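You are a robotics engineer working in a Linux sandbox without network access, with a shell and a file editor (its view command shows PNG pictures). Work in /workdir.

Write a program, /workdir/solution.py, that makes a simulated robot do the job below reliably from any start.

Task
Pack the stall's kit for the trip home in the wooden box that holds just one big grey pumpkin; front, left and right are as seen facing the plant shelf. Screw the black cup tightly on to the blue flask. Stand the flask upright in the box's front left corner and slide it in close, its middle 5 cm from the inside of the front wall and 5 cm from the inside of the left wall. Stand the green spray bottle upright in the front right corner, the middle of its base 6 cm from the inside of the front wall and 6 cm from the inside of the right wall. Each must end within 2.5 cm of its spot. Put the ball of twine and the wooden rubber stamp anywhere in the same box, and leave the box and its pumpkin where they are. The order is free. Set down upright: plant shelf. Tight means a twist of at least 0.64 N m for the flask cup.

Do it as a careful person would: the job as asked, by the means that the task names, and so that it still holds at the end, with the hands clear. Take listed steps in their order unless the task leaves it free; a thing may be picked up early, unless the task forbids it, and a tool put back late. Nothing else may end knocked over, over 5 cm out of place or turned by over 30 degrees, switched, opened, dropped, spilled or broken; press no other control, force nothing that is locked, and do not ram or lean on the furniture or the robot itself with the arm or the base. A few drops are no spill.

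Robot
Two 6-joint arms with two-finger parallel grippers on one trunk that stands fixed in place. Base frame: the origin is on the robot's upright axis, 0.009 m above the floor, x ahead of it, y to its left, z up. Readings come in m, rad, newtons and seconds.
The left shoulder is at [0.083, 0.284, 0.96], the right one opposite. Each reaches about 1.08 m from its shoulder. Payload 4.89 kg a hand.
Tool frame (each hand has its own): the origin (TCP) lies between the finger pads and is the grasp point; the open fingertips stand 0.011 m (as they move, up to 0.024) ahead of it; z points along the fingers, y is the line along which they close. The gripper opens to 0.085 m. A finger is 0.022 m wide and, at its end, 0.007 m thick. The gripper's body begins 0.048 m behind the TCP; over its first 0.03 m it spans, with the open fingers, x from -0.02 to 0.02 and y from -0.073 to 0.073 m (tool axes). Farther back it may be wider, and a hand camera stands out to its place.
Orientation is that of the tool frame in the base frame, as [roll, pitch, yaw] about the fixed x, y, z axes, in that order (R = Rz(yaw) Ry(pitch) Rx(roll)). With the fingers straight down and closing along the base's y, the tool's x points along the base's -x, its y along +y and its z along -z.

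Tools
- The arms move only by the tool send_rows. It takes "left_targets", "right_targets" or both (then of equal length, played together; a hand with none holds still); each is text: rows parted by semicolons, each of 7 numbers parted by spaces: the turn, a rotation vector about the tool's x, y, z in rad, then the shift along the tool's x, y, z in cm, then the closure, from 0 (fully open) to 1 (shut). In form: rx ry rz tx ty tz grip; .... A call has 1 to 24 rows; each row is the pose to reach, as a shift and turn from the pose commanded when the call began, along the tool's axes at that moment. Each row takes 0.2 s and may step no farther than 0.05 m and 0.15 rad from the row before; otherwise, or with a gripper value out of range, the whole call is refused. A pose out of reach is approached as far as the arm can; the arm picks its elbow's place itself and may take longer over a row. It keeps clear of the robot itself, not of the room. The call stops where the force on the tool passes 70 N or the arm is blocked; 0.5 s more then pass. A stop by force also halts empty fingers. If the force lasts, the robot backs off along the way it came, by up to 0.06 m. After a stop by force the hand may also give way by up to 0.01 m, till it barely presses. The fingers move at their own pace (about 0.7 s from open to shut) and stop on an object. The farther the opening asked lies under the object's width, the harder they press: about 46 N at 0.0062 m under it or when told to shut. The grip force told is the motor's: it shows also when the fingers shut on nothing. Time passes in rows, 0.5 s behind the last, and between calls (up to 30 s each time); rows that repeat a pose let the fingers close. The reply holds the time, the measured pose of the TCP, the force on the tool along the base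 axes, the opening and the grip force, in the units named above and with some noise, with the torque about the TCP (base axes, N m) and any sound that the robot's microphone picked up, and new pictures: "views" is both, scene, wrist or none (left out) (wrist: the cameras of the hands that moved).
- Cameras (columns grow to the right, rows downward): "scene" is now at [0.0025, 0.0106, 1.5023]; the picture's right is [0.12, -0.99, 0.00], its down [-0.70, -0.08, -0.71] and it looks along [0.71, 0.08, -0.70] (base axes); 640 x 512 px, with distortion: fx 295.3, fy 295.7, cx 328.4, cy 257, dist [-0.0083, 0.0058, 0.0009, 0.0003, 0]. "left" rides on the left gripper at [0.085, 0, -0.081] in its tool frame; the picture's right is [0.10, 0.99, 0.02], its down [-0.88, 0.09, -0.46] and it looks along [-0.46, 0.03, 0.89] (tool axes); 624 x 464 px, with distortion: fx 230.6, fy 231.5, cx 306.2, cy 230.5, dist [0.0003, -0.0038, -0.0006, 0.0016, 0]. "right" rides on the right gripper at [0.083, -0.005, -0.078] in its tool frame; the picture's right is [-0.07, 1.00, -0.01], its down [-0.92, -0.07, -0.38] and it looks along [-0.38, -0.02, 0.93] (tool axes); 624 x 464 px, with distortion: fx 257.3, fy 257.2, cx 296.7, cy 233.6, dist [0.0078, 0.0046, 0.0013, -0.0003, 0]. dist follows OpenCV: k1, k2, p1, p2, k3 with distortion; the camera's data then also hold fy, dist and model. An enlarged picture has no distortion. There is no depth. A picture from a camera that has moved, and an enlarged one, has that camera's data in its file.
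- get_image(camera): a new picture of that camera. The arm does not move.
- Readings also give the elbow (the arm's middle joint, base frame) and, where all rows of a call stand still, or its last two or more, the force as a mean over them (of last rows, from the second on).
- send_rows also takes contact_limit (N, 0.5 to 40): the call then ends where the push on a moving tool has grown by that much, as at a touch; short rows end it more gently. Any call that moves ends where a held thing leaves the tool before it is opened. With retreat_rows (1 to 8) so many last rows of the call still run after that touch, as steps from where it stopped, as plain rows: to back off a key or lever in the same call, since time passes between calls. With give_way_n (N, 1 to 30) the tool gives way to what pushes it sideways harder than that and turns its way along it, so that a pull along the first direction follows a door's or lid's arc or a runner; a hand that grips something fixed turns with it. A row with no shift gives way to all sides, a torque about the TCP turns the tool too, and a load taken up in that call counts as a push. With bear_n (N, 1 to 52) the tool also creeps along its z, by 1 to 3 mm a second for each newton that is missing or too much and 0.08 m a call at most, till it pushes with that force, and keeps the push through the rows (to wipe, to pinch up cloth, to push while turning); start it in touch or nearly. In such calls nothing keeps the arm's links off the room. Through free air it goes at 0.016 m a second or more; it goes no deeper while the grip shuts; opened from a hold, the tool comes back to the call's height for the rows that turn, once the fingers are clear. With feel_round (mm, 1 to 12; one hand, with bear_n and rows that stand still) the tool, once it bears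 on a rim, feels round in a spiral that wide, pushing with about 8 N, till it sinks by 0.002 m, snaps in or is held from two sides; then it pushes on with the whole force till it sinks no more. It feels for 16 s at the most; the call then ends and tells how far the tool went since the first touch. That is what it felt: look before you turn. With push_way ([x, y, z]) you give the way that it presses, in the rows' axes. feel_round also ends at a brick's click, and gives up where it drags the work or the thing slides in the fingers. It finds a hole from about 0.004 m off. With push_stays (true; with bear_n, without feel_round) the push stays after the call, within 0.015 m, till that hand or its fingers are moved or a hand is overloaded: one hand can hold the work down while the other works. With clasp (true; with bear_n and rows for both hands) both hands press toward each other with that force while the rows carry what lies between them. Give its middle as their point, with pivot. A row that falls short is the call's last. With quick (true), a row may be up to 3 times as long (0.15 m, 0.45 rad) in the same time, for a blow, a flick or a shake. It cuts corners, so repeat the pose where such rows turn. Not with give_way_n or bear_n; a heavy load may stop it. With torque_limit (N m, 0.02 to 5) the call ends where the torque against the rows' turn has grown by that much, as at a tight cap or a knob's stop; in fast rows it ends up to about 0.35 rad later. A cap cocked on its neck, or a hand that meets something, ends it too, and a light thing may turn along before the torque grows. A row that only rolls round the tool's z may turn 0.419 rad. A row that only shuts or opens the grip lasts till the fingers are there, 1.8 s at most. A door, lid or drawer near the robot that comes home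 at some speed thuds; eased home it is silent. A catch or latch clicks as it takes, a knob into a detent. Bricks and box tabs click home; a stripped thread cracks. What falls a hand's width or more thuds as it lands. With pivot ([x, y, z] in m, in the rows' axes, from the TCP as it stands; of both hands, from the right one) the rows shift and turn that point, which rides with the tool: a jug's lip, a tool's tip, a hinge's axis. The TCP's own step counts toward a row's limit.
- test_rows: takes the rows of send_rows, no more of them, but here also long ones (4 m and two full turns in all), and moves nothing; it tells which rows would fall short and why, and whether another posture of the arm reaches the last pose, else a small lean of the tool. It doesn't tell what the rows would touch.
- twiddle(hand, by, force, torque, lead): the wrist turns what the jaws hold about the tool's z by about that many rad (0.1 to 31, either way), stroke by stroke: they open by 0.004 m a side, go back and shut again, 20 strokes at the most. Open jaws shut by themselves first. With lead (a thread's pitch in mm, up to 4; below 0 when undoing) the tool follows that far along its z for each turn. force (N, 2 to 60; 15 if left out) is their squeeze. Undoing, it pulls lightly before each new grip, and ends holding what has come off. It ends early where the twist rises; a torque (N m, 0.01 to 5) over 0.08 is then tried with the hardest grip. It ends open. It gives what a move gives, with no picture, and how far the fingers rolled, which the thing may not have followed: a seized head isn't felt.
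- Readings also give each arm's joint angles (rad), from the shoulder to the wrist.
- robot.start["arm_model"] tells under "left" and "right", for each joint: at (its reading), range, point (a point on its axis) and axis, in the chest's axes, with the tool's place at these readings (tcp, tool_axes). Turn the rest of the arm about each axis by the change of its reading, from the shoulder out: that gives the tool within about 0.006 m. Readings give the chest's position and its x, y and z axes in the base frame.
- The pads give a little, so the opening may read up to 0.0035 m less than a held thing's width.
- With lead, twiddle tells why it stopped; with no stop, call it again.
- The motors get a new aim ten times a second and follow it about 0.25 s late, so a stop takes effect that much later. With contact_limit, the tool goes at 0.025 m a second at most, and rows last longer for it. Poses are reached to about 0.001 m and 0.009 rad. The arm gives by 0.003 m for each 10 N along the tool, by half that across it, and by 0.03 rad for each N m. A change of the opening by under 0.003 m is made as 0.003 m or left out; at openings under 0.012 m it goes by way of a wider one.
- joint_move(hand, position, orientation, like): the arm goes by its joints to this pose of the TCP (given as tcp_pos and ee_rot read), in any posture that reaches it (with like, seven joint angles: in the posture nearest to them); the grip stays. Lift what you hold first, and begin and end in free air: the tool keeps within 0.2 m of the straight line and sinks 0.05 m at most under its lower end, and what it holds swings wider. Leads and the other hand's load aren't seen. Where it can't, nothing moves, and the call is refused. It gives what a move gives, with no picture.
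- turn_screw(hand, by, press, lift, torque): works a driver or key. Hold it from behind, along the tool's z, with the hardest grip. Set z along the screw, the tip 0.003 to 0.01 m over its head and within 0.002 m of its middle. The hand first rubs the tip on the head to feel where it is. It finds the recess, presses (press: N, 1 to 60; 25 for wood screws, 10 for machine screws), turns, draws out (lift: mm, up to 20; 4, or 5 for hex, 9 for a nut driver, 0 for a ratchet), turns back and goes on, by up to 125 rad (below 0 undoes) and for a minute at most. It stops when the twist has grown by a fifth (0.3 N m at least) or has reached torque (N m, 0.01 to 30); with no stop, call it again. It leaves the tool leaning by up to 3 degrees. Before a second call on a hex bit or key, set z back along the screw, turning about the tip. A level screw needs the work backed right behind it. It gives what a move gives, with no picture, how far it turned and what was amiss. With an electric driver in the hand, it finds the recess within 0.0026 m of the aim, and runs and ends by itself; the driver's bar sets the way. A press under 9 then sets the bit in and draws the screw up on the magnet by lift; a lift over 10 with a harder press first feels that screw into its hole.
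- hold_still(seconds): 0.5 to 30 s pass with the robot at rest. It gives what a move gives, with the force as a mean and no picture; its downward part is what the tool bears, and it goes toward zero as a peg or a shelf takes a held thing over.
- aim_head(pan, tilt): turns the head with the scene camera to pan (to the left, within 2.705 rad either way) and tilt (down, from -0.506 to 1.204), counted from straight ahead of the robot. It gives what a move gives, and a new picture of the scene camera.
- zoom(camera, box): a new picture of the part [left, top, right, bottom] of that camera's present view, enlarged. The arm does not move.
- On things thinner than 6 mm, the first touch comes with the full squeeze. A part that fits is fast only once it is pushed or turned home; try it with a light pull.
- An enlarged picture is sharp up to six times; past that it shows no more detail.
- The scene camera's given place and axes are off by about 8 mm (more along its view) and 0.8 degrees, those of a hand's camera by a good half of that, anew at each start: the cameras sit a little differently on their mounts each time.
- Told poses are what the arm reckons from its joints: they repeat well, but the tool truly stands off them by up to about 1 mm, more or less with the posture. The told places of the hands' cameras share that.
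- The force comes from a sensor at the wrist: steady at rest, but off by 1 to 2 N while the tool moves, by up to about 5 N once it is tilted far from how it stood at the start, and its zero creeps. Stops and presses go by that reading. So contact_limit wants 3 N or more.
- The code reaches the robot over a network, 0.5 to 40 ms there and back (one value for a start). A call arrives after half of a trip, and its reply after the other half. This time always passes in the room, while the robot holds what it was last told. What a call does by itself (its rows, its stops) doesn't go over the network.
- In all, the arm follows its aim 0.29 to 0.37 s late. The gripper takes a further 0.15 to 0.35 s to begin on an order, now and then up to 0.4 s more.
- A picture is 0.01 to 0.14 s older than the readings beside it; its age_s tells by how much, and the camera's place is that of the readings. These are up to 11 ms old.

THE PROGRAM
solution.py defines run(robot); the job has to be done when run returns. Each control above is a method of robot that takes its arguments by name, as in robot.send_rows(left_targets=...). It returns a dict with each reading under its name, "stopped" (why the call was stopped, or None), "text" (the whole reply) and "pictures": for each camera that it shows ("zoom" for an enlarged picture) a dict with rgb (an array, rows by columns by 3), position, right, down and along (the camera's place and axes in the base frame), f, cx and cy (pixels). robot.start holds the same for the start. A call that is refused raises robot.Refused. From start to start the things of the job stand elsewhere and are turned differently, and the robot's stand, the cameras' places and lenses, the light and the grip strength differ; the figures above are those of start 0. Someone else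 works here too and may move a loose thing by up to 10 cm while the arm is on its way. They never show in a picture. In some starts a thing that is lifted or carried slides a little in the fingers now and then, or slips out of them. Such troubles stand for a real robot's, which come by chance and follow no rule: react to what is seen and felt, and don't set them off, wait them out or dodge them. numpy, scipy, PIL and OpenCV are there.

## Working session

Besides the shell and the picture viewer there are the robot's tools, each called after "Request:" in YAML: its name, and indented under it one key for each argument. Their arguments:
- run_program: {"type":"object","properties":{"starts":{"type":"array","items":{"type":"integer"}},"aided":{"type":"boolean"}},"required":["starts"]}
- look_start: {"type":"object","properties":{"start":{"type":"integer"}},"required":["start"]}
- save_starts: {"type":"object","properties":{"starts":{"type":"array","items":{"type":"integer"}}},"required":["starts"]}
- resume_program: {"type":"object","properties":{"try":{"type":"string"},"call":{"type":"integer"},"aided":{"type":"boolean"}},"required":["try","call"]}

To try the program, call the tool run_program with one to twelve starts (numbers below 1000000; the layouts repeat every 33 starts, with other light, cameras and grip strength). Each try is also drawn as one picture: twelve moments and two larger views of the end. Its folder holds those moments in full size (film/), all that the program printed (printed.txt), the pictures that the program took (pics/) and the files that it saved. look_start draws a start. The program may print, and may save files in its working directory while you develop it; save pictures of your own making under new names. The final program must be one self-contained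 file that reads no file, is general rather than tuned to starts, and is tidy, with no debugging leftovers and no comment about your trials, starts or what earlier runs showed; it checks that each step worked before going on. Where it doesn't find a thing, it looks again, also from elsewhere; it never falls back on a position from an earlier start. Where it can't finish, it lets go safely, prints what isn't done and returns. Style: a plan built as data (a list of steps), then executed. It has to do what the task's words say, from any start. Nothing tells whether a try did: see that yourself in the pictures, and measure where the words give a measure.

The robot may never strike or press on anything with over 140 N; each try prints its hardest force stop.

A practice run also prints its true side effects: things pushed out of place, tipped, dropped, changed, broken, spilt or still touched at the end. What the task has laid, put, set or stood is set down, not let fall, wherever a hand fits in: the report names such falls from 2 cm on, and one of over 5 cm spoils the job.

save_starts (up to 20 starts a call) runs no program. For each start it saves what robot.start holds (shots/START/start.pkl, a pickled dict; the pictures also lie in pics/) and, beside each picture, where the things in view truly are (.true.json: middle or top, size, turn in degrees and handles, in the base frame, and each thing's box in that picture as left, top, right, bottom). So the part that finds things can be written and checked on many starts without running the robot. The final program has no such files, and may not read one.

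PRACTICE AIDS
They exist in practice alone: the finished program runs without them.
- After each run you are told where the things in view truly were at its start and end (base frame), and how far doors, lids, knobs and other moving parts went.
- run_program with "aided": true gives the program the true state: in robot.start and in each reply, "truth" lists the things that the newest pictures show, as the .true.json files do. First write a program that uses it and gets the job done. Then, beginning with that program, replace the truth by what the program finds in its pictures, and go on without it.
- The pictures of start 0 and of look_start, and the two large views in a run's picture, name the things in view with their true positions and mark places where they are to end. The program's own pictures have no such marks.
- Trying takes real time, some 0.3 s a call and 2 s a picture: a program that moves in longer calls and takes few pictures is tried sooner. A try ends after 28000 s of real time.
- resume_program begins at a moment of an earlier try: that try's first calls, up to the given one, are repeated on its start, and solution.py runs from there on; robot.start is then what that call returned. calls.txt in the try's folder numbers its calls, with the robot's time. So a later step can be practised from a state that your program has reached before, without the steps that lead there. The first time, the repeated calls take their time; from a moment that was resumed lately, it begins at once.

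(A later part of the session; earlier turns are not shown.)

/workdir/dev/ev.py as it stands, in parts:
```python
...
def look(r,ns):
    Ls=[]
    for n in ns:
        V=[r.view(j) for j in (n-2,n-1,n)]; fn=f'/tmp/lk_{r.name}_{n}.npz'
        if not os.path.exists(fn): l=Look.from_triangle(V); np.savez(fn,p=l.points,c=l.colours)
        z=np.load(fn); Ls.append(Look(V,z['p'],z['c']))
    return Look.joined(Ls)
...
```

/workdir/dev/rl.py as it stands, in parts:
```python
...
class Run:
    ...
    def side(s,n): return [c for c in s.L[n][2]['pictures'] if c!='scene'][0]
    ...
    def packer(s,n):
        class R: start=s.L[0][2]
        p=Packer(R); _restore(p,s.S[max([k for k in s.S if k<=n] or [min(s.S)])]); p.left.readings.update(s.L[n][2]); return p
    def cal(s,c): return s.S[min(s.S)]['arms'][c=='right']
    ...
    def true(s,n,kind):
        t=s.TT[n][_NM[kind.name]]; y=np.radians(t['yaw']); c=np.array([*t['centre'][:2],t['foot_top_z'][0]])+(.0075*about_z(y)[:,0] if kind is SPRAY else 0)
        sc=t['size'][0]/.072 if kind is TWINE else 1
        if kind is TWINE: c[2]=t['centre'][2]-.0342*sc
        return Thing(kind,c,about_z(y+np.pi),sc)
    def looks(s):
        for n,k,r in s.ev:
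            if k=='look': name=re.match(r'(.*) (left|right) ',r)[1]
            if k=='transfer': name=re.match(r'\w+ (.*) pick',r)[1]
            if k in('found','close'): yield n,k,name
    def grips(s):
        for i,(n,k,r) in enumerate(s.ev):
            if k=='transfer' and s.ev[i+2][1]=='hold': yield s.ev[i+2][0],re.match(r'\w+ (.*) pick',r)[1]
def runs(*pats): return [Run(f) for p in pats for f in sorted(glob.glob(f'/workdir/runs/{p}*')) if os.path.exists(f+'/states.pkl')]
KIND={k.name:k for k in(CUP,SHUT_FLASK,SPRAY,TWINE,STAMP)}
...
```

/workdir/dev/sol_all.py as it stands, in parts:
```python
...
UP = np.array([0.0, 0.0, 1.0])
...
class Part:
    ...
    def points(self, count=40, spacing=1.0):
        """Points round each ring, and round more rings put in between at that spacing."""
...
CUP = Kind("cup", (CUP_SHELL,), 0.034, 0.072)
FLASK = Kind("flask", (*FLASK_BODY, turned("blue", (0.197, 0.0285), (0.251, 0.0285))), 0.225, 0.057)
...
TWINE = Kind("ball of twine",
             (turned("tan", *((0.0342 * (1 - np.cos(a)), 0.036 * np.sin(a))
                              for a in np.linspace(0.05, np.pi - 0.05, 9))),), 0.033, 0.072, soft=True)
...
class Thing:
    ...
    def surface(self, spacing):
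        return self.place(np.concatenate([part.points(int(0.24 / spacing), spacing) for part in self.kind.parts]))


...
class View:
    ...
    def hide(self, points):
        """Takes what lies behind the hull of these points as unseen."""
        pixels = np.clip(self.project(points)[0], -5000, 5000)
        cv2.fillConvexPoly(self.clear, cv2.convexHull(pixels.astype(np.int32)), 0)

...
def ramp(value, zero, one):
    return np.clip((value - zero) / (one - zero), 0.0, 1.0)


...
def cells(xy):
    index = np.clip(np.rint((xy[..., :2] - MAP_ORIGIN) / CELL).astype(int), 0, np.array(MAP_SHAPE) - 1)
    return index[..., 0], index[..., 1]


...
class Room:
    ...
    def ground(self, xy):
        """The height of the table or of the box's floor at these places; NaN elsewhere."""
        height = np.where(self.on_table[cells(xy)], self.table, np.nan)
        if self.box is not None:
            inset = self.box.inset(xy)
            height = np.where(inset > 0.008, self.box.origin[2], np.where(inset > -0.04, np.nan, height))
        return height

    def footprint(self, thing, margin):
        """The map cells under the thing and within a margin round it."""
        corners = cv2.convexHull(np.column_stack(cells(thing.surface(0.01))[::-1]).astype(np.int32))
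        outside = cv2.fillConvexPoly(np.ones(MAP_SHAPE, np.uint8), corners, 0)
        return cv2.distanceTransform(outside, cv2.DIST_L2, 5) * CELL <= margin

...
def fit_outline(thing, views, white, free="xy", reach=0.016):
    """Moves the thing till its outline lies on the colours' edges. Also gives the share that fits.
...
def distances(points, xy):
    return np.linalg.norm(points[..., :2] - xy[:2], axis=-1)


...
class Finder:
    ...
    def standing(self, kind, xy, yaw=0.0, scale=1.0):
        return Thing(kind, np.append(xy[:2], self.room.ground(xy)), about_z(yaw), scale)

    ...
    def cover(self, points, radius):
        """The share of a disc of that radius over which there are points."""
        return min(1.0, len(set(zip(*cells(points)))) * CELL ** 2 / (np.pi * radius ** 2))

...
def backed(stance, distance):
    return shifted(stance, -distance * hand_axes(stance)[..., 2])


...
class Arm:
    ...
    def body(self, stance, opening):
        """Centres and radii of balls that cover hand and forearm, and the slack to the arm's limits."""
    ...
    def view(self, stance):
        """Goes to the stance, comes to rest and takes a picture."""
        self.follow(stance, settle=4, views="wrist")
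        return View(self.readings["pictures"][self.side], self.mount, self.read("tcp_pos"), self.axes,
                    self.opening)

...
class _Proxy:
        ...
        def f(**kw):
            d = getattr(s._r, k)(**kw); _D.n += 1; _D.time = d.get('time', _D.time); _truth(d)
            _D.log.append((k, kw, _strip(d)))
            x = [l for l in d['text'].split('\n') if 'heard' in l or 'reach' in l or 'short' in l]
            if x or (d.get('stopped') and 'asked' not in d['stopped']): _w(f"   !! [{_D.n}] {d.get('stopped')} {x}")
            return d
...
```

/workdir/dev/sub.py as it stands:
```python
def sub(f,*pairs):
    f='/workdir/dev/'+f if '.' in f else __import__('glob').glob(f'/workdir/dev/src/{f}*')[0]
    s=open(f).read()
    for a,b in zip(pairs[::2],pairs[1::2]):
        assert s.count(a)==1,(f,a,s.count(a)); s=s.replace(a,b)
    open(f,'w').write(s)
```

```bash
cd /workdir/dev && python - <<'EOF'
from sub import sub
sub('50','''            if 0.029 < ball[3] < 0.0425 and abs(ball[2] - 0.96 * ball[3]) < 0.009:
                yield (self.standing(TWINE, ball, scale=ball[3] / 0.036),
                       self.cover(fitting, ball[3]) * len(fitting) / max(around, len(near)) / 0.55)
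''','''            if 0.029 < ball[3] < 0.0425 and abs(ball[2] - 0.96 * ball[3]) < 0.009:
                roundness = self.cover(fitting, ball[3]) * len(fitting) / max(around, len(near))
                yield self.standing(TWINE, ball, scale=ball[3] / 0.036), roundness * self.drabness(ball) / 0.48
''','''    def balls(self):
        """Domes of the twine's size that rest on the ground: tan ones, and any where the twine was."""''',
'''    def drabness(self, xy):
        """1 where what stands at this place is of one dull colour, 0 where it is bright or striped."""
        top = self.colours[(distances(self.points, xy) < 0.028) & (self.points[:, 2] > 0.03)]
        if len(top) == 0:
            return 0.0
        low, high = np.percentile(np.ptp(top / (255 * self.white), axis=1), [15, 88])
        return ramp(2 * high - low, 0.55, 0.33)

    def balls(self):
        """Drab domes of the twine's size that rest on the ground."""''')
EOF
ALL=1 python ev.py twine 009 | cut -c1-250
cat > t_under.py <<'EOF'
from ev import *
for r in runs(*sys.argv[1:]):
    n,name=[g for g in r.grips() if g[1]=='cup'][0]; p=r.packer(n); v=r.view(n+2); fl=p.room.things['flask']
    cup=r.true(n+2,CUP); v.hide(replace(cup,scale=1.06,foot=cup.foot-.002*UP).surface(.01)); o=r.name
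    for d in ([0,0],[.006,0],[0,-.01],[.02,0],[-.03,0],[0,.05],[.07,.05]):
        g=replace(fl,foot=fl.foot+[*d,0]); f,s=fit_outline(g,[v],r.cal('left')[1]); o+=f' | {s:.2f} {1e3*distances(f.foot,g.foot):.1f} e{1e3*distances(f.foot,r.true(n,FLASK).foot):.1f}'
    print(o); o='   way'
    for n,k,name in r.looks():
        if k!='close': continue
        p=r.packer(n); arm=getattr(p,r.side(n)); L=look(r,[n]); t=r.true(n,KIND[name]); arm.readings.update(r.L[n+2][2])
        c,rad,_=arm.body(backed(arm.stance,np.linspace(0,.085,8)[:,None]),arm.opening)
        P=L.points[~p.room.footprint(t,.008)[cells(L.points)]&(L.points[:,2]>t.foot[2]+.012)]
        o+=f' {name[-5:]}:{cKDTree(P).query_ball_point(c,np.broadcast_to(rad,c.shape[:2]),return_length=True).max()}'
    print(o)
EOF
python t_under.py 009
```

```text
009/1 twine: s:1.9/2/+1 f:1.9/2/+1 c:1.8/1/+1 f:1.5/2/+1 | false 0.45@86
009/15 twine: s:2.0/1/-0 f:1.7/1/+0 c136:NONE f:1.5/1/+1 c:1.6/1/+2 f:1.6/2/+2 c:1.8/1/+1 f:1.5/3/+2 | false 0.42@159
009/2 twine: s:1.9/2/-0 f:1.6/2/+0 c:1.6/1/+2 f:1.4/0/+0 f:1.4/3/+1 | false 0.34@78
009/21 twine: s:2.0/2/-2 f:2.1/1/+0 c:1.6/0/+1 f:1.2/1/+0 c:1.5/1/+1 f:1.9/2/+1 | false 0.25@170
009/4 twine: s:1.9/2/-1 f:1.6/3/+2 c:1.6/1/+3 f:1.9/1/+2 | false 0.45@229
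009/44 twine: s:1.9/1/+1 f:1.8/0/+2 c:1.3/1/+2 f:1.4/1/+2 c:1.6/1/+1 f163:0.7/3/+0 f167:0.9/4/+0 f:1.2/4/+4 f176:1.1/1/+0 | false 0.61@144
009_start1 | 0.96 0.9 e1.1 | 0.96 5.8 e1.1 | 0.97 9.1 e1.1 | 0.96 19.8 e1.1 | 0.97 30.2 e1.1 | 0.00 0.0 e50.4 | 0.00 0.0 e86.8
   way cup:0 flask:0 flask:0 flask:0 twine:0 stamp:0 ottle:0 ottle:0
009_start15 | 0.91 0.2 e0.2 | 0.91 6.2 e0.2 | 0.91 10.0 e0.2 | 0.91 20.2 e0.3 | 0.91 29.8 e0.3 | 0.00 0.0 e50.1 | 0.00 0.0 e86.4
   way cup:0 flask:0 flask:0 flask:0 twine:0 twine:0 twine:0 stamp:0 ottle:0 ottle:0
009_start2 | 1.00 0.9 e0.5 | 1.00 5.1 e0.5 | 1.00 10.1 e0.5 | 1.00 19.1 e0.5 | 1.00 30.9 e0.5 | 0.00 0.0 e49.6 | 0.00 0.0 e84.8
   way cup:0 flask:0 flask:0 flask:0 twine:0 stamp:0 ottle:0
009_start21 | 0.56 0.2 e0.2 | 0.57 5.9 e0.2 | 0.56 9.8 e0.1 | 0.57 19.9 e0.1 | 0.56 30.1 e0.1 | 0.39 6.7 e54.2 | 0.00 7.6 e78.5
   way cup:0 flask:0 flask:0 flask:0 twine:0 twine:0 stamp:0 stamp:0 ottle:0 ottle:0
009_start4 | 0.98 2.1 e0.3 | 0.98 3.9 e0.3 | 0.98 9.8 e0.3 | 0.98 17.9 e0.3 | 0.98 32.1 e0.2 | 0.98 50.5 e0.3 | 0.00 0.0 e84.5
   way cup:0 flask:0 flask:0 flask:0 twine:11 stamp:0 ottle:0 ottle:0
009_start44 | 0.85 1.2 e1.5 | 0.85 5.3 e1.4 | 0.83 9.2 e1.6 | 0.85 19.1 e1.5 | 0.82 30.8 e1.4 | 0.00 0.0 e50.1 | 0.40 39.6 e47.1
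   way cup:0 flask:0 flask:0 flask:0 twine:0 twine:0 stamp:0 ottle:0 ottle:0
```

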